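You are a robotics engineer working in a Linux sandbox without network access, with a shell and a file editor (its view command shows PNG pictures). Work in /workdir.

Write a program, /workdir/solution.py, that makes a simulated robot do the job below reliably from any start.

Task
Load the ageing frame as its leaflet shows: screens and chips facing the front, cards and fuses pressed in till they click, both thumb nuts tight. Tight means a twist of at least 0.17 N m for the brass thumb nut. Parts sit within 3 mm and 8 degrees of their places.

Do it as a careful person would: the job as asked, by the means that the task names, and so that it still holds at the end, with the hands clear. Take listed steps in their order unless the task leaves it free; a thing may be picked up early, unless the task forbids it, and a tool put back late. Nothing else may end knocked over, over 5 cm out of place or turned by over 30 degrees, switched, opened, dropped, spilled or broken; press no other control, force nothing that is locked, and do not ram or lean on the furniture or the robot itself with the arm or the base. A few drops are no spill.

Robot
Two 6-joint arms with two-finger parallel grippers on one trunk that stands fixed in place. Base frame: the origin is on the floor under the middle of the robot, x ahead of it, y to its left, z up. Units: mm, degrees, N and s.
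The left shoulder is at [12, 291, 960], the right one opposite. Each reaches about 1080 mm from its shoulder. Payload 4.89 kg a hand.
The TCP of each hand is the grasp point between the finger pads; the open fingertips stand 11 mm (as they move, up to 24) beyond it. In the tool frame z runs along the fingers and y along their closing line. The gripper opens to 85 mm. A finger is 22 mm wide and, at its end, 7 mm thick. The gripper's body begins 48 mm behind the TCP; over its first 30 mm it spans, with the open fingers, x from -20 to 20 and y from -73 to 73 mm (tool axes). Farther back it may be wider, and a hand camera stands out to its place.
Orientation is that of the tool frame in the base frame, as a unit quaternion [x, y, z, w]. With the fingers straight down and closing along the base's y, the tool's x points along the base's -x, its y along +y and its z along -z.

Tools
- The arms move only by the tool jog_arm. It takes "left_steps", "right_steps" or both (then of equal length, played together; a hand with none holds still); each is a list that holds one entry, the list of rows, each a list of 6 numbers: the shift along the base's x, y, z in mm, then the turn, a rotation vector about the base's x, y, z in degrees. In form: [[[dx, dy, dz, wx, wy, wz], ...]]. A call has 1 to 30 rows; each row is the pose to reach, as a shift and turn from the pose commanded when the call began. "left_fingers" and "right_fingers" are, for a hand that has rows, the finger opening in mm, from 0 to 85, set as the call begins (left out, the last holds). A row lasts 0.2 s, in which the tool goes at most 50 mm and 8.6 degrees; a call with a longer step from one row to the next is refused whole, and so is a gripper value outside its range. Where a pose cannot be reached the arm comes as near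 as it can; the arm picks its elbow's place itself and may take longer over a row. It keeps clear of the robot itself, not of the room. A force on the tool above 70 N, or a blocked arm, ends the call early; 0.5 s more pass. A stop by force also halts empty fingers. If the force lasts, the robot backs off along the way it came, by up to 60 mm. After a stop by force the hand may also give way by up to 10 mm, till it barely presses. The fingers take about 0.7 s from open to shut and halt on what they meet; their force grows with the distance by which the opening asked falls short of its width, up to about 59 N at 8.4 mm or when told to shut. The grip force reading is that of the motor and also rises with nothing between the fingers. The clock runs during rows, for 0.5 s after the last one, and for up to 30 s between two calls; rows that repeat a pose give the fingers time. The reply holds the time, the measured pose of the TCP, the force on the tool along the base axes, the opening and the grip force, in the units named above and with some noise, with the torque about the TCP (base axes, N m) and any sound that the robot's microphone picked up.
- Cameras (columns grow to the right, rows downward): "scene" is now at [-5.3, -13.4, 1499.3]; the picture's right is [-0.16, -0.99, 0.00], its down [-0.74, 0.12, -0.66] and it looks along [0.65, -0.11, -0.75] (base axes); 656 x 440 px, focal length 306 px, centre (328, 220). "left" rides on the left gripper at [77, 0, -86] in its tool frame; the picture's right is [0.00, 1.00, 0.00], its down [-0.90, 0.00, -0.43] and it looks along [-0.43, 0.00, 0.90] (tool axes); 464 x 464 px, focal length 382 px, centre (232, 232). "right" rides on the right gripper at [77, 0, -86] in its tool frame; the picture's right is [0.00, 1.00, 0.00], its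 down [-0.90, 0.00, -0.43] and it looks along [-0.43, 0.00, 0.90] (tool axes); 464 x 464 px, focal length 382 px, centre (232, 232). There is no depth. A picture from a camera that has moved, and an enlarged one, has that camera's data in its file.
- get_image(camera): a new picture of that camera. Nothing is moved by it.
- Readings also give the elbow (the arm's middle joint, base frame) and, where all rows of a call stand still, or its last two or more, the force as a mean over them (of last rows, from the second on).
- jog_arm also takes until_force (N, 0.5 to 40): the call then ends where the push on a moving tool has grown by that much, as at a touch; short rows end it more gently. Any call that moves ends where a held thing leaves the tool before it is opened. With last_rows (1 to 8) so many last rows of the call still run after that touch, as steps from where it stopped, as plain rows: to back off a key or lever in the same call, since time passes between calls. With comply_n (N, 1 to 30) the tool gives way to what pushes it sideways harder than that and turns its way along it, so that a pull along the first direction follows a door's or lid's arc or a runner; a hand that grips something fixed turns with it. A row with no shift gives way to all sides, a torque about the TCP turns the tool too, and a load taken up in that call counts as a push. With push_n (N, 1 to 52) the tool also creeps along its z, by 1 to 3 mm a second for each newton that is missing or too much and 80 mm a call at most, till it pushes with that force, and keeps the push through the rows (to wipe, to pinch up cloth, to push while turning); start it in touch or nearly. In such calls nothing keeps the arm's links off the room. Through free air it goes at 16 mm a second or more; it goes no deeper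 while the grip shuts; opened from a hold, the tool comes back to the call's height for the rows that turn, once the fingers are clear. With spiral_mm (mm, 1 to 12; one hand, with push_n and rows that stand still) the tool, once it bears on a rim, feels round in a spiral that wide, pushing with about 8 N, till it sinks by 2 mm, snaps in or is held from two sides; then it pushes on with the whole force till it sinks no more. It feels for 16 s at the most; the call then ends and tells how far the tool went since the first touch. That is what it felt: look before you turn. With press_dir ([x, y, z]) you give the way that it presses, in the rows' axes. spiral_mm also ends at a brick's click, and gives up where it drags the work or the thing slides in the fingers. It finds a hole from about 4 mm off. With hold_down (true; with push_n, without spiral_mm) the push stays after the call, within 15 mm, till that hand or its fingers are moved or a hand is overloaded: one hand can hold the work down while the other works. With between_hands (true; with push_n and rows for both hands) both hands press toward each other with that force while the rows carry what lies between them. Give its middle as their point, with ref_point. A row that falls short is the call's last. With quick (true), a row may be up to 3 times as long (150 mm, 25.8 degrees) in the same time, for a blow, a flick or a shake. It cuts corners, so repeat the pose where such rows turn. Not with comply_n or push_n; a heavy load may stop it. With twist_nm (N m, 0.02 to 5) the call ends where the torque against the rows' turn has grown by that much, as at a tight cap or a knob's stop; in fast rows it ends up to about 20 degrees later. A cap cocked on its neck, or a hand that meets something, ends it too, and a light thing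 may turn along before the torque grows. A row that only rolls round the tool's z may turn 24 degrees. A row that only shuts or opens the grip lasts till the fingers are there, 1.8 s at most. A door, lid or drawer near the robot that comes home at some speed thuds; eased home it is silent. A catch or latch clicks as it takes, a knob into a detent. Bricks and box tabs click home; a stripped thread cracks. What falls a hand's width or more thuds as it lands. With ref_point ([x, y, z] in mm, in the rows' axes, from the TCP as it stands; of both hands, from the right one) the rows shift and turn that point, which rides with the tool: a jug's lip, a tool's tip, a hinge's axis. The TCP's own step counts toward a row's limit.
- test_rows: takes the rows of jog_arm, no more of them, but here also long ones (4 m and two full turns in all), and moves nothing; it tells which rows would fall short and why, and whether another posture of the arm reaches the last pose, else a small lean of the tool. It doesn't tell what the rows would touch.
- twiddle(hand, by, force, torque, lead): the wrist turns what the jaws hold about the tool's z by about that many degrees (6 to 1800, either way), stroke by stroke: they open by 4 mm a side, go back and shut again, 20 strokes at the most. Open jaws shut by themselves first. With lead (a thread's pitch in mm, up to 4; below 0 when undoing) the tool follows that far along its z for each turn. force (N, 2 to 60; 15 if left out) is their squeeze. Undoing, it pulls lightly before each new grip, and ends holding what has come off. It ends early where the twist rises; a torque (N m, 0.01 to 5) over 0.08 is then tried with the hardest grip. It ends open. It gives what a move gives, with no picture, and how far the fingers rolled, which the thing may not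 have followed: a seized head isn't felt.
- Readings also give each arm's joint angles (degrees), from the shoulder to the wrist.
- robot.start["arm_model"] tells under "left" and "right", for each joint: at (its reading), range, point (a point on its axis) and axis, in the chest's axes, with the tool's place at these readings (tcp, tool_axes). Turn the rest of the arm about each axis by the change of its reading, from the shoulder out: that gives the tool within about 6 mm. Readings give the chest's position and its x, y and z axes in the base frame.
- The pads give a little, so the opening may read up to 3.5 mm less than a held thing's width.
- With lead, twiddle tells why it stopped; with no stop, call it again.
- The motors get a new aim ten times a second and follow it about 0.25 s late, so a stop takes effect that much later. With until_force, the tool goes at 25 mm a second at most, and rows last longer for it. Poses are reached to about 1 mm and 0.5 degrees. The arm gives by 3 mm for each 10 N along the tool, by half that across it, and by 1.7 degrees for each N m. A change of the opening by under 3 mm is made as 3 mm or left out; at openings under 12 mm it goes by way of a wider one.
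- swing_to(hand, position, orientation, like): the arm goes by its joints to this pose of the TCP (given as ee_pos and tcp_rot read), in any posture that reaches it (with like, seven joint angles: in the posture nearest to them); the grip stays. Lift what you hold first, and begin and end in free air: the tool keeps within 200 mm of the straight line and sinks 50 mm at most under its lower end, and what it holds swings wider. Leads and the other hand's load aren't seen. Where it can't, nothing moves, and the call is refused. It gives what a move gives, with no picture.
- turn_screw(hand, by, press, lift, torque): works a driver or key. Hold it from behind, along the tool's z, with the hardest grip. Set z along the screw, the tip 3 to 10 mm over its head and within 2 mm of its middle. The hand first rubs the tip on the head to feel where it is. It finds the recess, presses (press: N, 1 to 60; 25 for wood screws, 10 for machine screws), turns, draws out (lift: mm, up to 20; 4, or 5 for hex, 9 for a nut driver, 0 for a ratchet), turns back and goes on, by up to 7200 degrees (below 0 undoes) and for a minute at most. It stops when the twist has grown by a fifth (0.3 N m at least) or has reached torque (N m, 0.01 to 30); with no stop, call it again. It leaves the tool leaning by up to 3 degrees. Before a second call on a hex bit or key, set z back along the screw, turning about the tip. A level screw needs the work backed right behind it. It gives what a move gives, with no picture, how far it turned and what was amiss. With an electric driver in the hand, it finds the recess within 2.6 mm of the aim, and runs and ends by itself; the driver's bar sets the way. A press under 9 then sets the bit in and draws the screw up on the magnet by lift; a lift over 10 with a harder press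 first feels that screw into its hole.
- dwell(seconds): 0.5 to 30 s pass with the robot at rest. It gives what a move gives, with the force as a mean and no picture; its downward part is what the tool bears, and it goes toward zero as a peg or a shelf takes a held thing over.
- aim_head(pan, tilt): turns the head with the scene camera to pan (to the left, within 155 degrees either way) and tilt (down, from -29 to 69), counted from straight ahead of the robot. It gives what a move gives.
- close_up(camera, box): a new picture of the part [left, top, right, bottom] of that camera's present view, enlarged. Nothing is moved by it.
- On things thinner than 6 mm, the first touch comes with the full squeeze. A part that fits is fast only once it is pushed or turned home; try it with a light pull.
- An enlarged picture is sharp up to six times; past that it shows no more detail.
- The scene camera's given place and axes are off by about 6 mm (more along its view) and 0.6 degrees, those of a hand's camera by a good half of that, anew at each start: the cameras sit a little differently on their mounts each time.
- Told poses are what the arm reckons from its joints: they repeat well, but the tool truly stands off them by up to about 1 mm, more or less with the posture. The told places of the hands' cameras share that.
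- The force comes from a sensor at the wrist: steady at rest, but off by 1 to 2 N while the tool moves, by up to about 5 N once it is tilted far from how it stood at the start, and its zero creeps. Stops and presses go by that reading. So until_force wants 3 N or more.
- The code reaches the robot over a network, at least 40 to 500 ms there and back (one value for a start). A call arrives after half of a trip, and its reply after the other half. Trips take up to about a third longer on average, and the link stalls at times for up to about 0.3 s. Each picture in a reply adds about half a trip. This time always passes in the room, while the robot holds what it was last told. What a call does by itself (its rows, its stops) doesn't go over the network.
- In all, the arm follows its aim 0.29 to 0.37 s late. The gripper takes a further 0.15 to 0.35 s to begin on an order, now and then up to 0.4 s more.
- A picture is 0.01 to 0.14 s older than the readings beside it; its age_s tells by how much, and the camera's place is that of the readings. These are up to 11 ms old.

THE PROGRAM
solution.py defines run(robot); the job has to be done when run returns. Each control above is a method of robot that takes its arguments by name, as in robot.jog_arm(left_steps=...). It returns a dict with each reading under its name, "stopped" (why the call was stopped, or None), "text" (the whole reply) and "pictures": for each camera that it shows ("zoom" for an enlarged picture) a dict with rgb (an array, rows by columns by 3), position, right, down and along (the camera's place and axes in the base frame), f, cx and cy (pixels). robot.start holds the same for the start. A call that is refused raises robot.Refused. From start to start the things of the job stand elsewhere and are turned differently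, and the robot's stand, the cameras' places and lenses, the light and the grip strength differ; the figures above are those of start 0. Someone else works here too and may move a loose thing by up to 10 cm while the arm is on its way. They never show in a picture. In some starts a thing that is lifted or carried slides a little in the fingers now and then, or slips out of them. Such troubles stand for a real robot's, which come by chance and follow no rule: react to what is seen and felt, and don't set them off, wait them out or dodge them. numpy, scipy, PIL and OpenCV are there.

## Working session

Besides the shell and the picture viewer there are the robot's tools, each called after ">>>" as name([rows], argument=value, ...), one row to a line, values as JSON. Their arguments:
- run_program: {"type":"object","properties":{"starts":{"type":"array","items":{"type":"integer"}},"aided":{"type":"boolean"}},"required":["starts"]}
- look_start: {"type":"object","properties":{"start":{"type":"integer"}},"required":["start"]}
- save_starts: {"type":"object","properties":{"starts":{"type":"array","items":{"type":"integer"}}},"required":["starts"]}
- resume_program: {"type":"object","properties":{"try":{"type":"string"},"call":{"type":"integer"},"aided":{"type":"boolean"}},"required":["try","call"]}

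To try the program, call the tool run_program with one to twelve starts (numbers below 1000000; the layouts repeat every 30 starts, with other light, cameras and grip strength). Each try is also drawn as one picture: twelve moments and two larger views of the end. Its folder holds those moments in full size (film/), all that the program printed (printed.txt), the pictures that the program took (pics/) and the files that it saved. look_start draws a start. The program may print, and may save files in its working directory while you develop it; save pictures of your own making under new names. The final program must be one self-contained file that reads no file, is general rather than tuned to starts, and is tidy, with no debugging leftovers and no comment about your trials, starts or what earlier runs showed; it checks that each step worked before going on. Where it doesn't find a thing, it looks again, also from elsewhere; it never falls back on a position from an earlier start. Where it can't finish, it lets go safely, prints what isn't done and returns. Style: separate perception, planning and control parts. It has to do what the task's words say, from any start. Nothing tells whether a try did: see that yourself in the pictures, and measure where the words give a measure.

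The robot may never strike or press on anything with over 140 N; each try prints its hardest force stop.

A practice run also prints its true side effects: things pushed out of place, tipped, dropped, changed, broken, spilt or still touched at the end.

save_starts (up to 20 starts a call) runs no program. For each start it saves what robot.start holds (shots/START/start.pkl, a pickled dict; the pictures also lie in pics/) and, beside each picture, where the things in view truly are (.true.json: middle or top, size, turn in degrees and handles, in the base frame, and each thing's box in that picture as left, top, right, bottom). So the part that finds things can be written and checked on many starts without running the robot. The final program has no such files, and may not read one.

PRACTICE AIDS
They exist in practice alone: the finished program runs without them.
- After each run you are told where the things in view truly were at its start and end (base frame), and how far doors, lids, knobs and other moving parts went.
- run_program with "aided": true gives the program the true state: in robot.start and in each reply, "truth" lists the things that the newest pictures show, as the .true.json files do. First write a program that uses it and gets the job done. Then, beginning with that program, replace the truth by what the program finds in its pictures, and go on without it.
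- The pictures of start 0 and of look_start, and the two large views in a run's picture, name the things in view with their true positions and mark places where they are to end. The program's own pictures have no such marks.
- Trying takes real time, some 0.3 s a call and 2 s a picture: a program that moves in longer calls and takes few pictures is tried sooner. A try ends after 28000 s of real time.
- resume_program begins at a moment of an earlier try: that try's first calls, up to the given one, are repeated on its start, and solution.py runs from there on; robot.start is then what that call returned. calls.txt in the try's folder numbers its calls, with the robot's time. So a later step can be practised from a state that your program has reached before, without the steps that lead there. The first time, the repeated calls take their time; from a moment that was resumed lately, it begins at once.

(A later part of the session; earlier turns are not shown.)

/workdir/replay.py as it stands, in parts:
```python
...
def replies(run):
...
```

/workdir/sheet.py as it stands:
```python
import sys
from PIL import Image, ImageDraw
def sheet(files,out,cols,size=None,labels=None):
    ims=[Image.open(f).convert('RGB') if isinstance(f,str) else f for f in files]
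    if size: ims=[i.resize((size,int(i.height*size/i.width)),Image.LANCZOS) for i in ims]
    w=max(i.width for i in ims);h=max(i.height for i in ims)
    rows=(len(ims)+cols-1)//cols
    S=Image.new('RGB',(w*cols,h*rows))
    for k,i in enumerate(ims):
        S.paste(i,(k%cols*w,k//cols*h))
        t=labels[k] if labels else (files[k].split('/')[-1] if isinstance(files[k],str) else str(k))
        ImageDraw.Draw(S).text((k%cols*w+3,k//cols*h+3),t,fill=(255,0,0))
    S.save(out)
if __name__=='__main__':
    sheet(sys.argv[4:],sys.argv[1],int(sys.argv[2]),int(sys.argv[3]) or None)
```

>>> run_program(starts=[2,3,8,11,15,1,4,13,18,19,20,21], aided=true)

```text
start 2: the program ran to its end; ended at 1549 s after 599 calls; force stops 0; side effects: none; picture: runs/025_start2/film.png
truly, at the start (base frame, mm): brown module cradle middle [591.0, 9.0, 766.0], turned -37.0 degrees; burn-in display middle [493.0, -120.0, 774.0], turned -45.0 degrees; brown module cradle middle [635.0, 43.0, 766.0], turned -45.0 degrees; burn-in display middle [518.0, -96.0, 774.0], turned -45.0 degrees; brown module cradle middle [713.0, 80.0, 766.0], turned 141.0 degrees; burn-in display middle [542.0, -72.0, 774.0], turned -45.0 degrees; brown module cradle middle [747.0, 198.0, 766.0], turned 179.0 degrees; burn-in display middle [566.0, -48.0, 774.0], turned -45.0 degrees; red clamp bar middle [860.0, -97.0, 744.0], turned -41.0 degrees; purple blade fuse middle [803.0, -448.0, 745.0], turned 166.0 degrees; green driver card middle [918.0, -323.0, 766.0], turned -45.0 degrees; purple blade fuse middle [822.0, -401.0, 755.0], turned -45.0 degrees; green driver card middle [942.0, -299.0, 766.0], turned -45.0 degrees; purple blade fuse middle [846.0, -377.0, 755.0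], turned -45.0 degrees; green driver card middle [991.0, -251.0, 766.0], turned -45.0 degrees; purple blade fuse middle [870.0, -353.0, 755.0], turned -45.0 degrees
truly, at the end (base frame, mm): brown module cradle middle [754.0, -282.0, 794.0], turned -45.0 degrees; burn-in display middle [788.0, -249.0, 804.0], turned -45.0 degrees; brown module cradle middle [788.0, -248.0, 794.0], turned -45.0 degrees; burn-in display middle [692.0, -152.0, 804.0], turned -45.0 degrees; brown module cradle middle [691.0, -152.0, 794.0], turned -45.0 degrees; burn-in display middle [754.0, -282.0, 804.0], turned -45.0 degrees; brown module cradle middle [658.0, -186.0, 794.0], turned -45.0 degrees; burn-in display middle [658.0, -186.0, 804.0], turned -45.0 degrees; red clamp bar middle [799.0, -141.0, 817.0], turned -45.0 degrees; purple blade fuse middle [842.0, -240.0, 779.0], turned 135.0 degrees; green driver card middle [777.0, -118.0, 790.0], turned -45.0 degrees; purple blade fuse middle [749.0, -147.0, 780.0], turned -45.0 degrees; green driver card middle [808.0, -149.0, 790.0], turned -45.0 degrees; purple blade fuse middle [780.0, -177.0, 779.0], turned -45.0 degrees; green driver card middle [839.0, -180.0, 790.0], turned -46.0 degrees; purple blade fuse middle [811.0, -209.0, 779.0], turned -45.0 degrees
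The frame is loaded.

start 3: the program ran to its end; ended at 1599 s after 618 calls; force stops 0; side effects: none; picture: runs/025_start3/film.png
truly, at the start (base frame, mm): brown module cradle middle [531.0, 3.0, 766.0], turned 135.0 degrees; burn-in display middle [423.0, -120.0, 774.0], turned -45.0 degrees; brown module cradle middle [576.0, 42.0, 766.0], turned 138.0 degrees; burn-in display middle [447.0, -96.0, 774.0], turned -45.0 degrees; brown module cradle middle [395.0, -37.0, 766.0], turned 36.0 degrees; burn-in display middle [471.0, -72.0, 774.0], turned -45.0 degrees; brown module cradle middle [610.0, 126.0, 766.0], turned -58.0 degrees; burn-in display middle [495.0, -48.0, 774.0], turned -45.0 degrees; red clamp bar middle [773.0, -39.0, 744.0], turned 139.0 degrees; purple blade fuse middle [728.0, -425.0, 755.0], turned -45.0 degrees; green driver card middle [848.0, -323.0, 766.0], turned -45.0 degrees; purple blade fuse middle [784.0, -460.0, 743.0], turned 64.0 degrees; green driver card middle [872.0, -299.0, 766.0], turned -45.0 degrees; purple blade fuse middle [781.0, -402.0, 745.0], turned 169.0 degrees; green driver card middle [920.0, -251.0, 766.0], turned -45.0 degrees; purple blade fuse middle [800.0, -353.0, 755.0], turned -45.0 degrees
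truly, at the end (base frame, mm): brown module cradle middle [684.0, -282.0, 794.0], turned -45.0 degrees; burn-in display middle [717.0, -249.0, 804.0], turned -45.0 degrees; brown module cradle middle [621.0, -152.0, 794.0], turned -45.0 degrees; burn-in display middle [621.0, -152.0, 804.0], turned -45.0 degrees; brown module cradle middle [588.0, -186.0, 794.0], turned -45.0 degrees; burn-in display middle [684.0, -282.0, 804.0], turned -45.0 degrees; brown module cradle middle [717.0, -248.0, 794.0], turned -45.0 degrees; burn-in display middle [588.0, -186.0, 804.0], turned -45.0 degrees; red clamp bar middle [729.0, -141.0, 817.0], turned 135.0 degrees; purple blade fuse middle [678.0, -146.0, 779.0], turned -45.0 degrees; green driver card middle [706.0, -118.0, 790.0], turned -45.0 degrees; purple blade fuse middle [741.0, -209.0, 779.0], turned 135.0 degrees; green driver card middle [769.0, -180.0, 790.0], turned -45.0 degrees; purple blade fuse middle [772.0, -240.0, 779.0], turned 135.0 degrees; green driver card middle [738.0, -149.0, 790.0], turned -45.0 degrees; purple blade fuse middle [709.0, -178.0, 779.0], turned -45.0 degrees
The frame is loaded.

start 8: the program ran to its end; ended at 1571 s after 562 calls; force stops 0; side effects: none; picture: runs/025_start8/film.png
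truly, at the start (base frame, mm): brown module cradle middle [572.0, 109.0, 766.0], turned -36.0 degrees; burn-in display middle [458.0, -14.0, 774.0], turned -45.0 degrees; brown module cradle middle [592.0, 165.0, 766.0], turned -51.0 degrees; burn-in display middle [482.0, 10.0, 774.0], turned -45.0 degrees; brown module cradle middle [643.0, 199.0, 766.0], turned -50.0 degrees; burn-in display middle [506.0, 34.0, 774.0], turned -45.0 degrees; brown module cradle middle [732.0, 299.0, 766.0], turned 102.0 degrees; burn-in display middle [530.0, 58.0, 774.0], turned -45.0 degrees; red clamp bar middle [810.0, 15.0, 744.0], turned -42.0 degrees; purple blade fuse middle [763.0, -319.0, 755.0], turned -45.0 degrees; green driver card middle [883.0, -217.0, 766.0], turned -45.0 degrees; purple blade fuse middle [851.0, -337.0, 743.0], turned 168.0 degrees; green driver card middle [907.0, -193.0, 766.0], turned -45.0 degrees; purple blade fuse middle [811.0, -271.0, 755.0], turned -45.0 degrees; green driver card middle [955.0, -145.0, 766.0], turned -45.0 degrees; purple blade fuse middle [835.0, -247.0, 755.0], turned -45.0 degrees
truly, at the end (base frame, mm): brown module cradle middle [719.0, -176.0, 794.0], turned -45.0 degrees; burn-in display middle [753.0, -143.0, 804.0], turned -45.0 degrees; brown module cradle middle [656.0, -46.0, 794.0], turned -45.0 degrees; burn-in display middle [656.0, -47.0, 804.0], turned -45.0 degrees; brown module cradle middle [753.0, -142.0, 794.0], turned -45.0 degrees; burn-in display middle [719.0, -177.0, 804.0], turned -45.0 degrees; brown module cradle middle [622.0, -80.0, 794.0], turned -45.0 degrees; burn-in display middle [623.0, -80.0, 804.0], turned -45.0 degrees; red clamp bar middle [764.0, -34.0, 817.0], turned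 -45.0 degrees; purple blade fuse middle [714.0, -41.0, 779.0], turned -45.0 degrees; green driver card middle [773.0, -43.0, 790.0], turned -45.0 degrees; purple blade fuse middle [807.0, -134.0, 779.0], turned 135.0 degrees; green driver card middle [742.0, -12.0, 790.0], turned -45.0 degrees; purple blade fuse middle [745.0, -72.0, 779.0], turned -45.0 degrees; green driver card middle [804.0, -74.0, 790.0], turned -45.0 degrees; purple blade fuse middle [776.0, -103.0, 779.0], turned -45.0 degrees
The frame is loaded.

start 11: the program ran to its end; ended at 1848 s after 631 calls; force stops 0; side effects: none; picture: runs/025_start11/film.png
truly, at the start (base frame, mm): brown module cradle middle [523.0, -51.0, 766.0], turned -40.0 degrees; burn-in display middle [423.0, -191.0, 774.0], turned -45.0 degrees; brown module cradle middle [560.0, -26.0, 766.0], turned -47.0 degrees; burn-in display middle [447.0, -167.0, 774.0], turned -45.0 degrees; brown module cradle middle [601.0, -6.0, 766.0], turned -42.0 degrees; burn-in display middle [471.0, -143.0, 774.0], turned -45.0 degrees; brown module cradle middle [611.0, 68.0, 766.0], turned -25.0 degrees; burn-in display middle [495.0, -119.0, 774.0], turned -45.0 degrees; red clamp bar middle [785.0, -148.0, 744.0], turned 124.0 degrees; purple blade fuse middle [708.0, -508.0, 746.0], turned -152.0 degrees; green driver card middle [848.0, -394.0, 766.0], turned -45.0 degrees; purple blade fuse middle [752.0, -472.0, 755.0], turned -45.0 degrees; green driver card middle [872.0, -370.0, 766.0], turned -45.0 degrees; purple blade fuse middle [752.0, -443.0, 745.0], turned 115.0 degrees; green driver card middle [920.0, -322.0, 766.0], turned -45.0 degrees; purple blade fuse middle [800.0, -424.0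, 755.0], turned -45.0 degrees
truly, at the end (base frame, mm): brown module cradle middle [621.0, -222.0, 794.0], turned -45.0 degrees; burn-in display middle [718.0, -319.0, 804.0], turned -45.0 degrees; brown module cradle middle [683.0, -353.0, 794.0], turned -45.0 degrees; burn-in display middle [622.0, -223.0, 804.0], turned -45.0 degrees; brown module cradle middle [587.0, -257.0, 794.0], turned -45.0 degrees; burn-in display middle [684.0, -354.0, 804.0], turned -45.0 degrees; brown module cradle middle [717.0, -319.0, 794.0], turned -45.0 degrees; burn-in display middle [588.0, -257.0, 804.0], turned -45.0 degrees; red clamp bar middle [729.0, -212.0, 817.0], turned 135.0 degrees; purple blade fuse middle [772.0, -311.0, 779.0], turned 135.0 degrees; green driver card middle [738.0, -220.0, 790.0], turned -45.0 degrees; purple blade fuse middle [678.0, -217.0, 779.0], turned -45.0 degrees; green driver card middle [706.0, -189.0, 790.0], turned -45.0 degrees; purple blade fuse middle [741.0, -280.0, 779.0], turned 135.0 degrees; green driver card middle [800.0, -282.0, 790.0], turned -45.0 degrees; purple blade fuse middle [709.0, -248.0, 779.0], turned -45.0 degrees
fuse 3: the grip doesn't suit
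thumb nut 2: the fingers didn't get hold of it
thumb nut 2: it isn't there any more
The frame is loaded.

start 15: the program ran to its end; ended at 410 s after 253 calls; force stops 0; side effects: none; picture: runs/025_start15/film.png
truly, at the start (base frame, mm): brown module cradle middle [512.0, 31.0, 766.0], turned -44.0 degrees; burn-in display middle [387.0, -85.0, 774.0], turned -45.0 degrees; brown module cradle middle [530.0, 75.0, 766.0], turned -46.0 degrees; burn-in display middle [411.0, -61.0, 774.0], turned -45.0 degrees; brown module cradle middle [559.0, 135.0, 766.0], turned -42.0 degrees; burn-in display middle [435.0, -37.0, 774.0], turned -45.0 degrees; brown module cradle middle [653.0, 257.0, 766.0], turned 77.0 degrees; burn-in display middle [460.0, -13.0, 774.0], turned -45.0 degrees; red clamp bar middle [792.0, -45.0, 744.0], turned -48.0 degrees; purple blade fuse middle [692.0, -390.0, 755.0], turned -45.0 degrees; green driver card middle [812.0, -288.0, 766.0], turned -45.0 degrees; purple blade fuse middle [716.0, -366.0, 755.0], turned -45.0 degrees; green driver card middle [836.0, -264.0, 766.0], turned -45.0 degrees; purple blade fuse middle [732.0, -321.0, 745.0], turned -98.0 degrees; green driver card middle [884.0, -216.0, 766.0], turned -45.0 degrees; purple blade fuse middle [764.0, -318.0, 755.0], turned -45.0 degrees
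truly, at the end (base frame, mm): brown module cradle middle [512.0, 31.0, 766.0], turned -44.0 degrees; burn-in display middle [387.0, -85.0, 774.0], turned -45.0 degrees; brown module cradle middle [530.0, 75.0, 766.0], turned -46.0 degrees; burn-in display middle [411.0, -61.0, 774.0], turned -45.0 degrees; brown module cradle middle [559.0, 135.0, 766.0], turned -42.0 degrees; burn-in display middle [435.0, -37.0, 774.0], turned -45.0 degrees; brown module cradle middle [653.0, 257.0, 766.0], turned 77.0 degrees; burn-in display middle [460.0, -13.0, 774.0], turned -45.0 degrees; red clamp bar middle [792.0, -45.0, 744.0], turned -48.0 degrees; purple blade fuse middle [692.0, -390.0, 755.0], turned -45.0 degrees; green driver card middle [733.0, -145.0, 790.0], turned -45.0 degrees; purple blade fuse middle [716.0, -366.0, 755.0], turned -45.0 degrees; green driver card middle [833.0, -255.0, 756.0], turned 83.0 degrees; purple blade fuse middle [732.0, -321.0, 745.0], turned -98.0 degrees; green driver card middle [702.0, -114.0, 790.0], turned -45.0 degrees; purple blade fuse middle [764.0, -318.0, 755.0], turned -45.0 degrees
driver card 1: it slipped out of the fingers
Stopped: no part for driver card 4 was found within reach
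Not done: driver card 4, fuse 1, fuse 2, fuse 3, fuse 4, clamp bar, thumb nut 1, thumb nut 2, cradle 1, cradle 2, cradle 3, cradle 4, display 1, display 2, display 3, display 4

start 1: the program ran to its end; ended at 1480 s after 557 calls; force stops 0; side effects: none; picture: runs/025_start1/film.png
truly, at the start (base frame, mm): brown module cradle middle [606.0, 68.0, 766.0], turned -33.0 degrees; burn-in display middle [458.0, -85.0, 774.0], turned -45.0 degrees; brown module cradle middle [706.0, 232.0, 766.0], turned 130.0 degrees; burn-in display middle [482.0, -61.0, 774.0], turned -45.0 degrees; brown module cradle middle [649.0, 107.0, 766.0], turned -47.0 degrees; burn-in display middle [506.0, -37.0, 774.0], turned -45.0 degrees; brown module cradle middle [714.0, 103.0, 766.0], turned -47.0 degrees; burn-in display middle [530.0, -13.0, 774.0], turned -45.0 degrees; red clamp bar middle [811.0, -60.0, 744.0], turned -46.0 degrees; purple blade fuse middle [763.0, -390.0, 755.0], turned -45.0 degrees; green driver card middle [883.0, -288.0, 766.0], turned -45.0 degrees; purple blade fuse middle [815.0, -365.0, 745.0], turned -118.0 degrees; green driver card middle [907.0, -264.0, 766.0], turned -45.0 degrees; purple blade fuse middle [811.0, -342.0, 755.0], turned -45.0 degrees; green driver card middle [955.0, -216.0, 766.0], turned -45.0 degrees; purple blade fuse middle [835.0, -318.0, 755.0], turned -45.0 degrees
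truly, at the end (base frame, mm): brown module cradle middle [753.0, -213.0, 794.0], turned -45.0 degrees; burn-in display middle [753.0, -214.0, 804.0], turned -45.0 degrees; brown module cradle middle [623.0, -151.0, 794.0], turned -45.0 degrees; burn-in display middle [657.0, -117.0, 804.0], turned -45.0 degrees; brown module cradle middle [657.0, -117.0, 794.0], turned -45.0 degrees; burn-in display middle [719.0, -247.0, 804.0], turned -45.0 degrees; brown module cradle middle [718.0, -247.0, 794.0], turned -45.0 degrees; burn-in display middle [623.0, -151.0, 804.0], turned -45.0 degrees; red clamp bar middle [764.0, -105.0, 817.0], turned -45.0 degrees; purple blade fuse middle [713.0, -111.0, 779.0], turned -45.0 degrees; green driver card middle [742.0, -83.0, 790.0], turned -45.0 degrees; purple blade fuse middle [807.0, -205.0, 779.0], turned 135.0 degrees; green driver card middle [773.0, -114.0, 790.0], turned -45.0 degrees; purple blade fuse middle [745.0, -142.0, 779.0], turned -45.0 degrees; green driver card middle [804.0, -145.0, 790.0], turned -45.0 degrees; purple blade fuse middle [776.0, -173.0, 779.0], turned -45.0 degrees
The frame is loaded.

start 4: the program ran to its end; ended at 1126 s after 536 calls; force stops 1, the hardest at 70 N; side effects: none; picture: runs/025_start4/film.png
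truly, at the start (base frame, mm): brown module cradle middle [370.0, 8.0, 766.0], turned -133.0 degrees; burn-in display middle [352.0, -120.0, 774.0], turned -45.0 degrees; brown module cradle middle [509.0, 42.0, 766.0], turned -29.0 degrees; burn-in display middle [376.0, -96.0, 774.0], turned -45.0 degrees; brown module cradle middle [632.0, -46.0, 766.0], turned -47.0 degrees; burn-in display middle [400.0, -72.0, 774.0], turned -45.0 degrees; brown module cradle middle [562.0, 156.0, 766.0], turned -2.0 degrees; burn-in display middle [424.0, -48.0, 774.0], turned -45.0 degrees; red clamp bar middle [739.0, -75.0, 744.0], turned -45.0 degrees; purple blade fuse middle [634.0, -437.0, 744.0], turned 125.0 degrees; green driver card middle [777.0, -323.0, 766.0], turned -45.0 degrees; purple blade fuse middle [681.0, -401.0, 755.0], turned -45.0 degrees; green driver card middle [801.0, -299.0, 766.0], turned -45.0 degrees; purple blade fuse middle [705.0, -377.0, 755.0], turned -45.0 degrees; green driver card middle [849.0, -251.0, 766.0], turned -45.0 degrees; purple blade fuse middle [729.0, -353.0, 755.0], turned -45.0 degrees
truly, at the end (base frame, mm): brown module cradle middle [370.0, 8.0, 766.0], turned -133.0 degrees; burn-in display middle [352.0, -120.0, 774.0], turned -45.0 degrees; brown module cradle middle [509.0, 42.0, 766.0], turned -29.0 degrees; burn-in display middle [376.0, -96.0, 774.0], turned -45.0 degrees; brown module cradle middle [632.0, -46.0, 766.0], turned -47.0 degrees; burn-in display middle [400.0, -72.0, 774.0], turned -45.0 degrees; brown module cradle middle [562.0, 156.0, 766.0], turned -2.0 degrees; burn-in display middle [424.0, -48.0, 774.0], turned -45.0 degrees; red clamp bar middle [739.0, -75.0, 744.0], turned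 -45.0 degrees; purple blade fuse middle [731.0, -234.0, 774.0], turned -77.0 degrees; green driver card middle [636.0, -118.0, 790.0], turned -45.0 degrees; purple blade fuse middle [608.0, -147.0, 779.0], turned -45.0 degrees; green driver card middle [667.0, -149.0, 790.0], turned -45.0 degrees; green driver card middle [729.0, -211.0, 790.0], turned -45.0 degrees; green driver card middle [698.0, -180.0, 790.0], turned -45.0 degrees; blue pattern card middle [596.0, -78.0, 790.0], turned -45.0 degrees
fuse 4: it didn't go in
fuse 4: it didn't go in
fuse 4: it didn't go in
fuse 4: it didn't go in
fuse 4: it doesn't sit right
fuse 4: it isn't there any more
fuse 4: the grip doesn't suit
Stopped: no part for fuse 4 was found within reach
Not done: fuse 4, clamp bar, thumb nut 1, thumb nut 2, cradle 1, cradle 2, cradle 3, cradle 4, display 1, display 2, display 3, display 4

start 13: the program ran to its end; ended at 6131 s after 2619 calls; force stops 0; side effects: none; picture: runs/025_start13/film.png
truly, at the start (base frame, mm): brown module cradle middle [547.0, 47.0, 766.0], turned -37.0 degrees; burn-in display middle [458.0, -85.0, 774.0], turned -45.0 degrees; brown module cradle middle [617.0, 111.0, 766.0], turned -76.0 degrees; burn-in display middle [482.0, -61.0, 774.0], turned -45.0 degrees; brown module cradle middle [801.0, 250.0, 766.0], turned -131.0 degrees; burn-in display middle [506.0, -37.0, 774.0], turned -45.0 degrees; brown module cradle middle [704.0, 242.0, 766.0], turned 58.0 degrees; burn-in display middle [530.0, -13.0, 774.0], turned -45.0 degrees; red clamp bar middle [825.0, -72.0, 744.0], turned -50.0 degrees; purple blade fuse middle [767.0, -370.0, 747.0], turned 133.0 degrees; green driver card middle [883.0, -288.0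, 766.0], turned -45.0 degrees; purple blade fuse middle [787.0, -366.0, 755.0], turned -45.0 degrees; green driver card middle [907.0, -264.0, 766.0], turned -45.0 degrees; purple blade fuse middle [811.0, -342.0, 755.0], turned -45.0 degrees; green driver card middle [955.0, -216.0, 766.0], turned -45.0 degrees; purple blade fuse middle [835.0, -318.0, 755.0], turned -45.0 degrees
truly, at the end (base frame, mm): brown module cradle middle [724.0, -257.0, 800.0], turned -45.0 degrees; burn-in display middle [753.0, -213.0, 804.0], turned -45.0 degrees; brown module cradle middle [753.0, -213.0, 794.0], turned -45.0 degrees; burn-in display middle [657.0, -117.0, 804.0], turned -45.0 degrees; brown module cradle middle [623.0, -151.0, 794.0], turned -45.0 degrees; burn-in display middle [507.0, -37.0, 774.0], turned -45.0 degrees; brown module cradle middle [657.0, -117.0, 794.0], turned -45.0 degrees; burn-in display middle [530.0, -12.0, 774.0], turned -45.0 degrees; red clamp bar middle [764.0, -105.0, 817.0], turned -45.0 degrees; purple blade fuse middle [807.0, -205.0, 779.0], turned 135.0 degrees; green driver card middle [773.0, -114.0, 790.0], turned -45.0 degrees; purple blade fuse middle [714.0, -111.0, 779.0], turned -45.0 degrees; green driver card middle [742.0, -83.0, 790.0], turned -45.0 degrees; purple blade fuse middle [745.0, -143.0, 779.0], turned -45.0 degrees; green driver card middle [804.0, -145.0, 790.0], turned -45.0 degrees; purple blade fuse middle [776.0, -174.0, 779.0], turned -45.0 degrees
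cradle 3: it didn't go in
cradle 3: the fingers didn't get hold of it
cradle 3: the fingers didn't get hold of it
cradle 3: it didn't go in
display 3: it didn't go in
display 3: it didn't go in
display 3: it didn't go in
display 3: it didn't go in
display 3: it didn't go in
display 3: it didn't go in
display 3: it didn't go in
display 3: it didn't go in
display 3: it didn't go in
display 3: it didn't go in
display 3: it didn't go in
display 3: it didn't go in
display 3: it didn't go in
display 3: it didn't go in
display 3: it didn't go in
display 3: it didn't go in
display 3: it didn't go in
display 3: it didn't go in
display 3: it didn't go in
display 3: it didn't go in
Stopped: display 3 couldn't be fitted
Not done: display 3, display 4

start 18: the program ran to its end; ended at 1288 s after 487 calls; force stops 0; side effects: none; picture: runs/025_start18/film.png
truly, at the start (base frame, mm): brown module cradle middle [555.0, -22.0, 766.0], turned -36.0 degrees; burn-in display middle [458.0, -156.0, 774.0], turned -45.0 degrees; brown module cradle middle [601.0, 4.0, 766.0], turned -46.0 degrees; burn-in display middle [482.0, -132.0, 774.0], turned -45.0 degrees; brown module cradle middle [636.0, 38.0, 766.0], turned -36.0 degrees; burn-in display middle [506.0, -108.0, 774.0], turned -45.0 degrees; brown module cradle middle [679.0, 146.0, 766.0], turned -161.0 degrees; burn-in display middle [530.0, -83.0, 774.0], turned -45.0 degrees; red clamp bar middle [818.0, -97.0, 744.0], turned 133.0 degrees; purple blade fuse middle [763.0, -460.0, 755.0], turned -45.0 degrees; green driver card middle [883.0, -359.0, 766.0], turned -45.0 degrees; purple blade fuse middle [787.0, -436.0, 755.0], turned -45.0 degrees; green driver card middle [907.0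, -335.0, 766.0], turned -45.0 degrees; purple blade fuse middle [811.0, -412.0, 755.0], turned -45.0 degrees; green driver card middle [955.0, -287.0, 766.0], turned -45.0 degrees; purple blade fuse middle [835.0, -388.0, 755.0], turned -45.0 degrees
truly, at the end (base frame, mm): brown module cradle middle [623.0, -221.0, 794.0], turned -45.0 degrees; burn-in display middle [753.0, -284.0, 804.0], turned -45.0 degrees; brown module cradle middle [657.0, -187.0, 794.0], turned -45.0 degrees; burn-in display middle [657.0, -188.0, 804.0], turned -45.0 degrees; brown module cradle middle [753.0, -283.0, 794.0], turned -45.0 degrees; burn-in display middle [719.0, -318.0, 804.0], turned -45.0 degrees; brown module cradle middle [719.0, -318.0, 794.0], turned -45.0 degrees; burn-in display middle [623.0, -222.0, 804.0], turned -45.0 degrees; red clamp bar middle [765.0, -176.0, 817.0], turned 135.0 degrees; purple blade fuse middle [713.0, -182.0, 779.0], turned -45.0 degrees; green driver card middle [804.0, -216.0, 790.0], turned -45.0 degrees; purple blade fuse middle [745.0, -213.0, 779.0], turned -45.0 degrees; green driver card middle [773.0, -185.0, 790.0], turned -45.0 degrees; purple blade fuse middle [776.0, -244.0, 779.0], turned -45.0 degrees; green driver card middle [742.0, -154.0, 790.0], turned -45.0 degrees; purple blade fuse middle [807.0, -275.0, 780.0], turned -45.0 degrees
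The frame is loaded.

start 19: the program ran to its end; ended at 1577 s after 577 calls; force stops 0; side effects: none; picture: runs/025_start19/film.png
truly, at the start (base frame, mm): brown module cradle middle [566.0, 110.0, 766.0], turned -43.0 degrees; burn-in display middle [458.0, -14.0, 774.0], turned -45.0 degrees; brown module cradle middle [602.0, 134.0, 766.0], turned -49.0 degrees; burn-in display middle [482.0, 10.0, 774.0], turned -45.0 degrees; brown module cradle middle [635.0, 202.0, 766.0], turned -33.0 degrees; burn-in display middle [506.0, 34.0, 774.0], turned -45.0 degrees; brown module cradle middle [771.0, 133.0, 766.0], turned 132.0 degrees; burn-in display middle [530.0, 58.0, 774.0], turned -45.0 degrees; red clamp bar middle [831.0, 9.0, 744.0], turned -47.0 degrees; purple blade fuse middle [763.0, -319.0, 755.0], turned -45.0 degrees; green driver card middle [883.0, -217.0, 766.0], turned -45.0 degrees; purple blade fuse middle [746.0, -340.0, 745.0], turned -106.0 degrees; green driver card middle [907.0, -193.0, 766.0], turned -45.0 degrees; purple blade fuse middle [771.0, -275.0, 743.0], turned 42.0 degrees; green driver card middle [955.0, -145.0, 766.0], turned -45.0 degrees; purple blade fuse middle [835.0, -247.0, 755.0], turned -45.0 degrees
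truly, at the end (base frame, mm): brown module cradle middle [623.0, -80.0, 794.0], turned -45.0 degrees; burn-in display middle [753.0, -142.0, 804.0], turned -45.0 degrees; brown module cradle middle [656.0, -46.0, 794.0], turned -45.0 degrees; burn-in display middle [657.0, -47.0, 804.0], turned -45.0 degrees; brown module cradle middle [753.0, -142.0, 794.0], turned -45.0 degrees; burn-in display middle [719.0, -176.0, 804.0], turned -45.0 degrees; brown module cradle middle [719.0, -176.0, 794.0], turned -45.0 degrees; burn-in display middle [623.0, -80.0, 804.0], turned -45.0 degrees; red clamp bar middle [765.0, -35.0, 817.0], turned -45.0 degrees; purple blade fuse middle [714.0, -41.0, 779.0], turned -45.0 degrees; green driver card middle [773.0, -43.0, 790.0], turned -45.0 degrees; purple blade fuse middle [807.0, -134.0, 779.0], turned 135.0 degrees; green driver card middle [742.0, -12.0, 790.0], turned -45.0 degrees; purple blade fuse middle [776.0, -103.0, 779.0], turned 135.0 degrees; green driver card middle [804.0, -74.0, 790.0], turned -45.0 degrees; purple blade fuse middle [745.0, -72.0, 779.0], turned -45.0 degrees
fuse 4: the grip doesn't suit
The frame is loaded.

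start 20: the program ran to its end; ended at 1622 s after 546 calls; force stops 0; side effects: none; picture: runs/025_start20/film.png
truly, at the start (base frame, mm): brown module cradle middle [496.0, 29.0, 766.0], turned -51.0 degrees; burn-in display middle [387.0, -85.0, 774.0], turned -45.0 degrees; brown module cradle middle [523.0, 79.0, 766.0], turned -44.0 degrees; burn-in display middle [411.0, -61.0, 774.0], turned -45.0 degrees; brown module cradle middle [572.0, 91.0, 766.0], turned -43.0 degrees; burn-in display middle [435.0, -37.0, 774.0], turned -45.0 degrees; brown module cradle middle [630.0, 238.0, 766.0], turned -129.0 degrees; burn-in display middle [460.0, -13.0, 774.0], turned -45.0 degrees; red clamp bar middle [755.0, -44.0, 744.0], turned -32.0 degrees; purple blade fuse middle [692.0, -390.0, 755.0], turned -45.0 degrees; green driver card middle [812.0, -288.0, 766.0], turned -45.0 degrees; purple blade fuse middle [718.0, -443.0, 743.0], turned 58.0 degrees; green driver card middle [836.0, -264.0, 766.0], turned -45.0 degrees; purple blade fuse middle [740.0, -342.0, 755.0], turned -45.0 degrees; green driver card middle [884.0, -216.0, 766.0], turned -45.0 degrees; purple blade fuse middle [764.0, -318.0, 755.0], turned -45.0 degrees
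truly, at the end (base frame, mm): brown module cradle middle [552.0, -151.0, 794.0], turned -45.0 degrees; burn-in display middle [683.0, -213.0, 804.0], turned -45.0 degrees; brown module cradle middle [682.0, -213.0, 794.0], turned -45.0 degrees; burn-in display middle [586.0, -117.0, 804.0], turned -45.0 degrees; brown module cradle middle [648.0, -247.0, 794.0], turned -45.0 degrees; burn-in display middle [649.0, -247.0, 804.0], turned -45.0 degrees; brown module cradle middle [586.0, -117.0, 794.0], turned -45.0 degrees; burn-in display middle [552.0, -151.0, 804.0], turned -45.0 degrees; red clamp bar middle [694.0, -105.0, 817.0], turned -45.0 degrees; purple blade fuse middle [643.0, -111.0, 779.0], turned -45.0 degrees; green driver card middle [764.0, -176.0, 790.0], turned -45.0 degrees; purple blade fuse middle [736.0, -205.0, 779.0], turned 135.0 degrees; green driver card middle [702.0, -114.0, 790.0], turned -45.0 degrees; purple blade fuse middle [674.0, -142.0, 779.0], turned -45.0 degrees; green driver card middle [671.0, -83.0, 790.0], turned -45.0 degrees; purple blade fuse middle [705.0, -174.0, 779.0], turned -45.0 degrees
The frame is loaded.

start 21: the program ran to its end; ended at 1360 s after 559 calls; force stops 0; side effects: none; picture: runs/025_start21/film.png
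truly, at the start (base frame, mm): brown module cradle middle [638.0, 51.0, 766.0], turned -47.0 degrees; burn-in display middle [529.0, -85.0, 774.0], turned -45.0 degrees; brown module cradle middle [679.0, 82.0, 766.0], turned -46.0 degrees; burn-in display middle [553.0, -61.0, 774.0], turned -45.0 degrees; brown module cradle middle [720.0, 107.0, 766.0], turned -42.0 degrees; burn-in display middle [577.0, -37.0, 774.0], turned -45.0 degrees; brown module cradle middle [742.0, 146.0, 766.0], turned -47.0 degrees; burn-in display middle [601.0, -13.0, 774.0], turned -45.0 degrees; red clamp bar middle [896.0, -61.0, 744.0], turned -48.0 degrees; purple blade fuse middle [834.0, -390.0, 755.0], turned -45.0 degrees; green driver card middle [954.0, -288.0, 766.0], turned -45.0 degrees; purple blade fuse middle [858.0, -366.0, 755.0], turned -45.0 degrees; green driver card middle [978.0, -264.0, 766.0], turned -45.0 degrees; purple blade fuse middle [882.0, -342.0, 755.0], turned -45.0 degrees; green driver card middle [1026.0, -216.0, 766.0], turned -45.0 degrees; purple blade fuse middle [906.0, -318.0, 755.0], turned -45.0 degrees
truly, at the end (base frame, mm): brown module cradle middle [790.0, -247.0, 794.0], turned -45.0 degrees; burn-in display middle [824.0, -213.0, 804.0], turned -45.0 degrees; brown module cradle middle [727.0, -117.0, 794.0], turned -45.0 degrees; burn-in display middle [727.0, -117.0, 804.0], turned -45.0 degrees; brown module cradle middle [824.0, -213.0, 794.0], turned -45.0 degrees; burn-in display middle [790.0, -247.0, 804.0], turned -45.0 degrees; brown module cradle middle [693.0, -151.0, 794.0], turned -45.0 degrees; burn-in display middle [694.0, -151.0, 804.0], turned -45.0 degrees; red clamp bar middle [835.0, -105.0, 817.0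], turned -45.0 degrees; purple blade fuse middle [784.0, -111.0, 779.0], turned -45.0 degrees; green driver card middle [812.0, -83.0, 790.0], turned -45.0 degrees; purple blade fuse middle [816.0, -143.0, 779.0], turned -45.0 degrees; green driver card middle [844.0, -114.0, 790.0], turned -46.0 degrees; purple blade fuse middle [847.0, -174.0, 779.0], turned -45.0 degrees; green driver card middle [875.0, -145.0, 790.0], turned -45.0 degrees; purple blade fuse middle [878.0, -205.0, 779.0], turned -45.0 degrees
driver card 3: the grip doesn't suit
display 2: it doesn't sit right
The frame is loaded.
```

```bash
cd /workdir; grep -n 'MOVE\|MISHAP' runs/025_start15/log.txt | cut -c1-170 | head; grep -n -B14 -A8 'slipped' runs/025_start15/log.txt | cut -c1-260 | head -40
```

```text
68:[31 71s] MOVE pattern card seat right ((0, 0, 39), 0, 0, 4.50) 0.54 from [212.26  86.88 -23.95   3.02   0.02   0.28]
97:[50 112s] MOVE driver card 1 seat right ((0, 0, 39), 0, 0, 4.50) 0.41 from [211.89  51.81 -23.98   1.59   0.01   0.13]
112:[61 136s] MISHAP driver card 1 it slipped out of the fingers
146:[126 206s] MOVE driver card 1 seat right ((0, 0, 39), 0, 0, 4.50) 0.45 from [212.27 154.15 -23.97   1.98   0.02   0.23]
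181:[148 255s] MOVE driver card 2 seat right ((0, 0, 39), 0, 0, 4.50) 0.45 from [212.22 120.24 -23.97   2.14   0.02   0.28]
210:[167 294s] MOVE driver card 3 seat right ((0, 0, 39), 0, 0, 4.50) 0.44 from [211.91  18.38 -23.97   2.3    0.02   0.06]
98-[51 116s]   > jog_arm r 12 {right_fingers:85.00} [ 833.2 -266.5  855.2] F [0.1 0.5 0.9] M [-0.05  0.04  0.  ] w 84.70 g 0.10 
99-[52 116s] inspect green driver card 0 [212.87  53.66 -23.94   3.35   0.04  -0.02] moved [ 2.    0.61  0.04  1.26 -1.22 -0.15] 1.00 179.00
100-[53 120s]   > jog_arm r 6 {right_fingers:17.00} [ 833.7 -266.2  828.9] F [0.7 0.7 0.9] M [-0.08  0.13  0.02] w 16.70 g 0.10 
101-[54 122s]   > jog_arm r 3 {} [ 834.4 -266.4  829.2] F [0.1 0.6 0.9] M [-0.06  0.04  0.01] w 16.70 g 0.10 
102-[54 122s] settle [-0.41 -0.19  0.02 -0.18 -0.16  0.1 ]
103-[55 123s]   > jog_arm r 3 {} [ 833.8 -266.5  829.5] F [0.4 0.1 1.1] M [-0.01  0.07  0.01] w 16.70 g 0.00 
104-[55 123s] settle [ 0.19 -0.09 -0.28  0.02  0.01 -0.15]
105-[56 125s]   > jog_arm r 7 {until_force:4} [ 834.8 -265.9  805.2] F [1.1 0.2 1.1] M [-0.02  0.17  0.03] w 16.70 g 0.20 
106-[57 127s]   > jog_arm r 6 {until_force:4} [ 834.9 -265.7  799.3] F [0.2 0.4 1.3] M [-0.05  0.06  0.02] w 16.70 g 0.10 
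107-[58 129s]   > jog_arm r 1 {right_fingers:0.00} [ 834.8 -265.8  799.3] F [-0.1  0.5  1.2] M [-0.08  0.06  0.01] w 8.20 g 61.00 
108-[58 129s] take 0.03 8.20 [0.01 0.62 0.06] [-0.05 -0.09  0.15]
109-[59 131s]   > jog_arm r 5 {} [ 835.2 -266.   813. ] F [0.  0.7 0.5] M [-0.07  0.03 -0.01] w 8.20 g 60.90 
110-[60 134s]   > jog_arm r 22 {} [ 771.9 -176.9  934.6] F [0.1 0.1 1. ] M [0.02 0.04 0.  ] w 0.00 g 49.20 heard: thud, thud | stopped in row 11 (right hand): the held thing left the tool; the commanded pose is now the measured one
111-[61 136s]   > jog_arm r 5 {right_fingers:17.00} [ 772.  -176.8  974.3] F [0.3 0.6 0.6] M [-0.07  0.06  0.  ] w 16.70 g 0.00 
112:[61 136s] MISHAP driver card 1 it slipped out of the fingers
113-[62 140s]   > jog_arm r 17 {} [ 380.2 -400.2 1100.1] F [0.5 0.2 1.1] M [-0.01  0.09  0.01] w 16.70 g 0.00 
114-[66 140s] found green driver card [181.94  43.07  14.9 ] -45.07 0.01 score 0.75 0.00
115-[66 140s] search (green driver card) [220. 110. -28.]
116-[67 148s]   > jog_arm r 18 {right_fingers:85.00} [ 821.7 -166.9  996.9] F [0.1 0.2 0.7] M [0.   0.03 0.01] w 85.30 g 0.00 
117-[71 148s] found green driver card [193.37  66.08  14.9 ] -44.99 0.12 score 0.63 0.00
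118-[71 148s] found green driver card [197.15  56.02  14.9 ] -45.01 0.34 score 0.57 0.14
119-[71 148s] search (green driver card) [-20. 110. -28.]
120-[72 153s]   > jog_arm r 11 {right_fingers:85.00} [652.9   4.1 996.9] F [-0.2  0.4  0.7] M [-0.03 -0.01  0.01] w 85.30 g 0.00 
```

```bash
cd /workdir && for d in runs/0*; do grep -H -B6 'held thing left' $d/log.txt 2>/dev/null | grep '> jog' | tail -2 | cut -c1-250; done; cat pic.py; ls runs/025_start15/ runs/025_start15/film
```

```text
runs/019_start10/log.txt-[162 280s]   > jog_arm r 1 {right_fingers:0.00} [ 811.4 -342.1  778.1] F [0.  0.3 1. ] M [-0.05  0.01 -0.03] w 5.20 g 60.30 
runs/019_start10/log.txt:[163 282s]   > jog_arm r 5 {} [ 811.3 -342.1  792. ] F [-0.1 -0.3  0. ] M [ 0.04 -0.02 -0.03] w 0.00 g 51.30 stopped in row 5 (right hand): the held thing left the tool; the commanded pose is now the measured one
runs/021_start14/log.txt-[514 1321s]   > jog_arm r 5 {} [442.8 -19.9 812.7] F [0.7 0.  0.3] M [ 0.01  0.12 -0.02] w 2.00 g 65.20 stops so far: 1, the hardest at 70 N
runs/021_start14/log.txt:[515 1323s]   > jog_arm r 15 {} [442.4 -20.3 880.9] F [ 0.7 -0.5  0.7] M [ 0.08  0.11 -0.02] w 0.00 g 57.80 stops so far: 1, the hardest at 70 N | stopped in row 4 (right hand): the held thing left the tool; the commanded pos
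runs/021_start8/log.txt-[180 396s]   > jog_arm r 5 {} [ 809.4 -270.2  791.2] F [ 0.2 -0.1 -1.1] M [0.01 0.03 0.  ] w 5.30 g 54.30 
runs/021_start8/log.txt:[181 398s]   > jog_arm r 13 {} [ 797.5 -216.7  829.3] F [ 0.7 -0.6 -0.3] M [ 0.07  0.07 -0.01] w 0.00 g 44.50 stopped in row 5 (right hand): the held thing left the tool; the commanded pose is now the measured one
runs/025_start15/log.txt-[59 131s]   > jog_arm r 5 {} [ 835.2 -266.   813. ] F [0.  0.7 0.5] M [-0.07  0.03 -0.01] w 8.20 g 60.90 
runs/025_start15/log.txt:[60 134s]   > jog_arm r 22 {} [ 771.9 -176.9  934.6] F [0.1 0.1 1. ] M [0.02 0.04 0.  ] w 0.00 g 49.20 heard: thud, thud | stopped in row 11 (right hand): the held thing left the tool; the commanded pose is now the measured o
import sys,replay
from sheet import sheet
# pic.py run cols size call call ... : contact sheet of the pictures of these calls -> tmp/a.png
R={n:r for n,name,kw,r in replay.replies(sys.argv[1])}
ns=[int(a) for a in sys.argv[4:]]
fs=[(n,p['file']) for n in ns for p in R[n]['pictures'].values()]
sheet([f for n,f in fs],'tmp/a.png',int(sys.argv[2]),int(sys.argv[3]) or None,[str(n) for n,f in fs])
runs/025_start15/:
calls.txt
film
film.png
log.txt
pics
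printed.txt
replies.pkl
solution.py
states.pkl

runs/025_start15/film:
00_0s.png
01_20s.png
02_46s.png
03_83s.png
04_100s.png
05_127s.png
06_149s.png
07_191s.png
08_227s.png
09_283s.png
10_334s.png
11_410s.png
```

```bash
cd /workdir && sed -n 146,152p runs/025_start15/log.txt | cut -c1-200; python3 - <<'EOF'
import sys; sys.path.insert(0,'/workdir')
import replay
R=replay.replies('25:15')
for n,name,kw,r in R:
    if n in (68,69,70,71): print(n,name,kw)
r=[r for n,name,kw,r in R if n==71][0]
for t in r['truth']:
    if 'card' in t['name']: print(t)
EOF
python3 pic.py 25:15 2 420 68 69 70 71
```

```text
[126 206s] MOVE driver card 1 seat right ((0, 0, 39), 0, 0, 4.50) 0.45 from [212.27 154.15 -23.97   1.98   0.02   0.23]
[127 215s]   > jog_arm r 30 {right_fingers:85.00} [ 905.3 -195.   854.9] F [0.3 0.  1.4] M [0.01 0.07 0.02] w 85.30 g 0.10 
[128 215s] inspect green driver card 0 [212.79 155.61 -23.93   3.4    0.05   0.06] moved [ 1.4   0.66  0.04  1.03 -0.98 -0.16] 1.00 178.00
[129 218s]   > jog_arm r 11 {right_fingers:17.00} [ 906.3 -194.5  829.2] F [0.4 0.3 1.2] M [-0.04  0.08  0.02] w 17.30 g 0.10 
[130 220s]   > jog_arm r 3 {} [ 906.3 -194.2  829.5] F [0.7 0.7 1.6] M [-0.07  0.12  0.02] w 17.30 g 0.10 
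[130 220s] settle [-0.25 -0.38 -0.27  0.04  0.23 -0.17]
[131 221s]   > jog_arm r 3 {} [ 906.2 -194.6  828.9] F [-0.1  0.1  1.4] M [0.   0.01 0.  ] w 17.30 g 0.00 
68 close_up {'camera': 'right', 'box': [0.0, 0.0, 232.0, 232.0]}
69 close_up {'camera': 'right', 'box': [0.0, 232.0, 232.0, 464.0]}
70 close_up {'camera': 'right', 'box': [232.0, 0.0, 464.0, 232.0]}
71 close_up {'camera': 'right', 'box': [232.0, 232.0, 464.0, 464.0]}
{'name': 'green driver card', 'centre': [812.0, -288.0, 766.0], 'size': [34.0, 8.0, 44.0], 'yaw': -45.0, 'tilt': 3, 'foot_top_z': [744.0, 788.0]}
{'name': 'green driver card', 'centre': [833.0, -255.0, 756.0], 'size': [34.0, 8.0, 44.0], 'yaw': 83.0, 'tilt': 97, 'foot_top_z': [744.0, 767.0]}
{'name': 'green driver card', 'centre': [884.0, -216.0, 766.0], 'size': [34.0, 8.0, 44.0], 'yaw': -45.0, 'tilt': 3, 'foot_top_z': [744.0, 788.0]}
```

View /workdir/tmp/a.png

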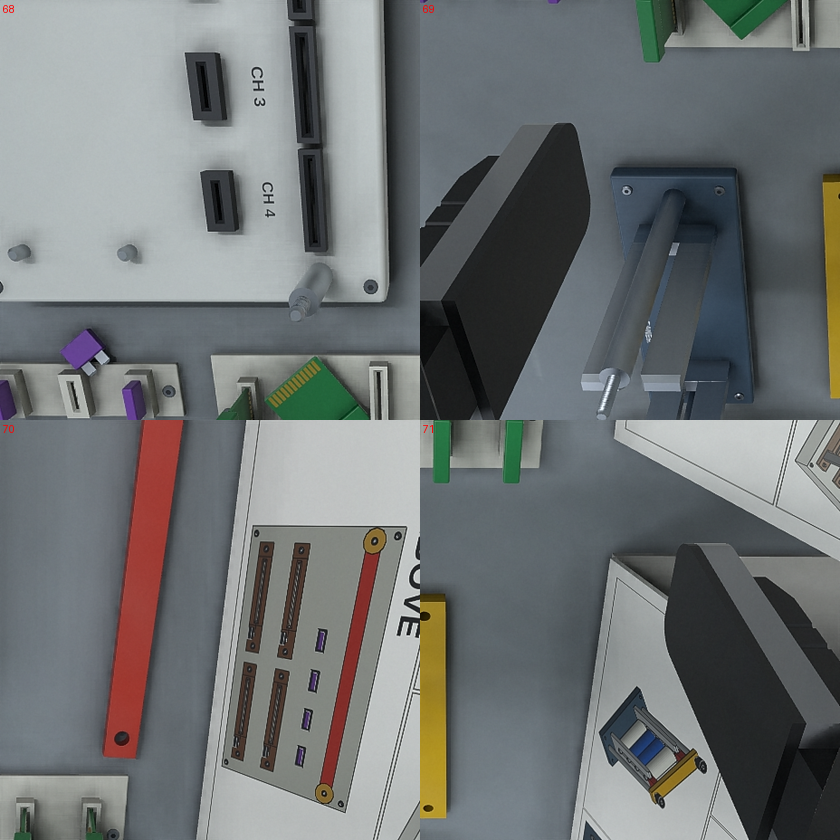

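```bash
cd /workdir && grep -n 'MOVE fuse\|MISHAP' runs/025_start4/log.txt | cut -c1-190 | tail -22; grep -n 'stops so far\|above 70' runs/025_start4/log.txt | head -1 | cut -c1-400
```

```text
234:[145 284s] MOVE fuse 1 seat right ((0, 0, 14), 0, 0, 4) 0.23 from [ 200.32 -105.41  -23.3     0.      0.      0.04]
276:[171 331s] MOVE fuse 2 seat right ((0, 0, 14), 0, 0, 4) 0.23 from [200.33 -71.35 -23.3    0.     0.    -0.4 ]
318:[197 378s] MOVE fuse 3 seat right ((0, 0, 14), 0, 0, 4) 0.23 from [200.47 -37.22 -23.3    0.     0.     0.18]
363:[225 435s] MOVE fuse 4 (rest, [200.2  -36.89 -23.3    0.     0.   179.95]) right ((0, -1.80, 14.50), -90, -40, 3) 16.46 from [ 190.78 -172.95  -20.22   14.6   130.96  116.19]
472:[286 571s] MISHAP fuse 4 it didn't go in
473:[286 571s] MOVE fuse 4 (rest, [200.2  -36.89 -23.3    0.     0.   179.95]) right ((0, -1.80, 14.50), -90, -40, 3) 20.82 from [ 191.2  -172.48  -23.19   15.13  120.61  127.63]
577:[345 699s] MISHAP fuse 4 it didn't go in
578:[345 699s] MOVE fuse 4 (rest, [200.2  -36.89 -23.3    0.     0.   179.95]) right ((0, -1.80, 14.50), -90, -35, 3) 16.41 from [ 191.53 -173.94  -22.55   14.45  120.71  128.24]
678:[402 814s] MISHAP fuse 4 it didn't go in
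679:[402 814s] MOVE fuse 4 (rest, [200.2  -36.89 -23.3    0.     0.   179.95]) right ((0, -1.80, 14.50), -90, -40, 3) 16.59 from [ 191.37 -173.07  -22.09   14.88  120.04  128.86]
789:[464 944s] MISHAP fuse 4 it didn't go in
790:[464 944s] MOVE fuse 4 (rest, [200.2  -36.89 -23.3    0.     0.   179.95]) right ((0, -1.80, 14.50), -90, -35, 3) 16.34 from [ 190.95 -172.72  -21.67   15.71  119.29  128.88]
827:[487 999s] MOVE fuse 4 seat right ((0, 0, 14), 180, 0, 4) 0.24 from [ 200.12  -37.38  -21.6     0.13    0.16 -179.78]
875:[519 1065s] MISHAP fuse 4 it doesn't sit right
876:[519 1065s] MOVE fuse 4 seat right ((0, 0, 14), 0, 0, 4) 1.47 from [ 100.76   22.63    0.69    0.33   -0.17 -179.92]
881:[525 1070s] MISHAP fuse 4 it isn't there any more
889:[529 1088s] MOVE fuse 4 (rest, [-69.19 -35.81   2.6   84.92  35.18  35.18]) right ((0, -1.80, 13), 90, 105, 3) 24.61 from [122.21  56.4    7.65 100.59 -18.7  -29.66]
894:[531 1096s] MISHAP fuse 4 the grip doesn't suit
503:[305 616s]   > jog_arm r 4 {push_n:10, press_dir:(0, 0, -1), spiral_mm:2.50} [ 715.2 -363.8  773.6] F [-1.4  0.5  1.1] M [-0.04 -0.05 -0.16] w 19.20 g 80.00 the right tool went since the first touch: [0.4, 3.9, -3.1] | stops so far: 1, the hardest at 70 N | stopped in row 4 (right hand): the force on the tool passed its limit at 70 N (the readings are from after the stop); the commanded pose i
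```

```bash
cd /workdir && grep -n 'MOVE cradle\|MISHAP cradle' runs/025_start13/log.txt | cut -c1-190 | tail -22
```

```text
566:[346 1027s] MOVE cradle 1 seat right ((0, 0, 9), 0, 0, 4) 0.40 from [-256.32  112.19  -28.01    0.01    0.    -31.43]
596:[366 1069s] MOVE cradle 2 seat right ((-25, 0, 9), 0, 0, 4) 1.46 from [-287.71  265.91  -28.     -0.01   -0.    102.93]
633:[390 1119s] MOVE cradle 3 seat right ((-25, 0, 9), 180, 10, 4) 3.50 from [-272.27   15.23  -28.      0.01    0.      8.27]
810:[496 1410s] MISHAP cradle 3 it didn't go in
811:[496 1410s] MOVE cradle 3 seat right ((40, -6.25, 42), -90, 0, 4) 5.39 from [-272.09   15.43  -28.1    -0.2     0.04 -172.02]
827:[506 1433s] MISHAP cradle 3 the fingers didn't get hold of it
828:[506 1433s] MOVE cradle 3 seat right ((40, -6.25, 42), 90, 0, 4) 6.19 from [-269.85   15.29  -28.12    0.05    0.13    8.17]
843:[515 1453s] MISHAP cradle 3 the fingers didn't get hold of it
844:[515 1453s] MOVE cradle 3 seat right ((-25, 0, 9), 0, -10, 4) 7.26 from [-271.44   15.02  -28.15    0.07    0.13    8.32]
1020:[617 1656s] MISHAP cradle 3 it didn't go in
1021:[617 1656s] MOVE cradle 3 seat right ((-25, 0, 9), 180, 10, 4) 4.48 from [-270.15   15.53  -27.89    0.11    0.25    8.3 ]
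1107:[669 1761s] MOVE cradle 4 seat left ((40, -6.25, 42), 90, -20, 4) 13.70 from [-224.65  340.22  -28.      0.01    0.    -85.69]
```

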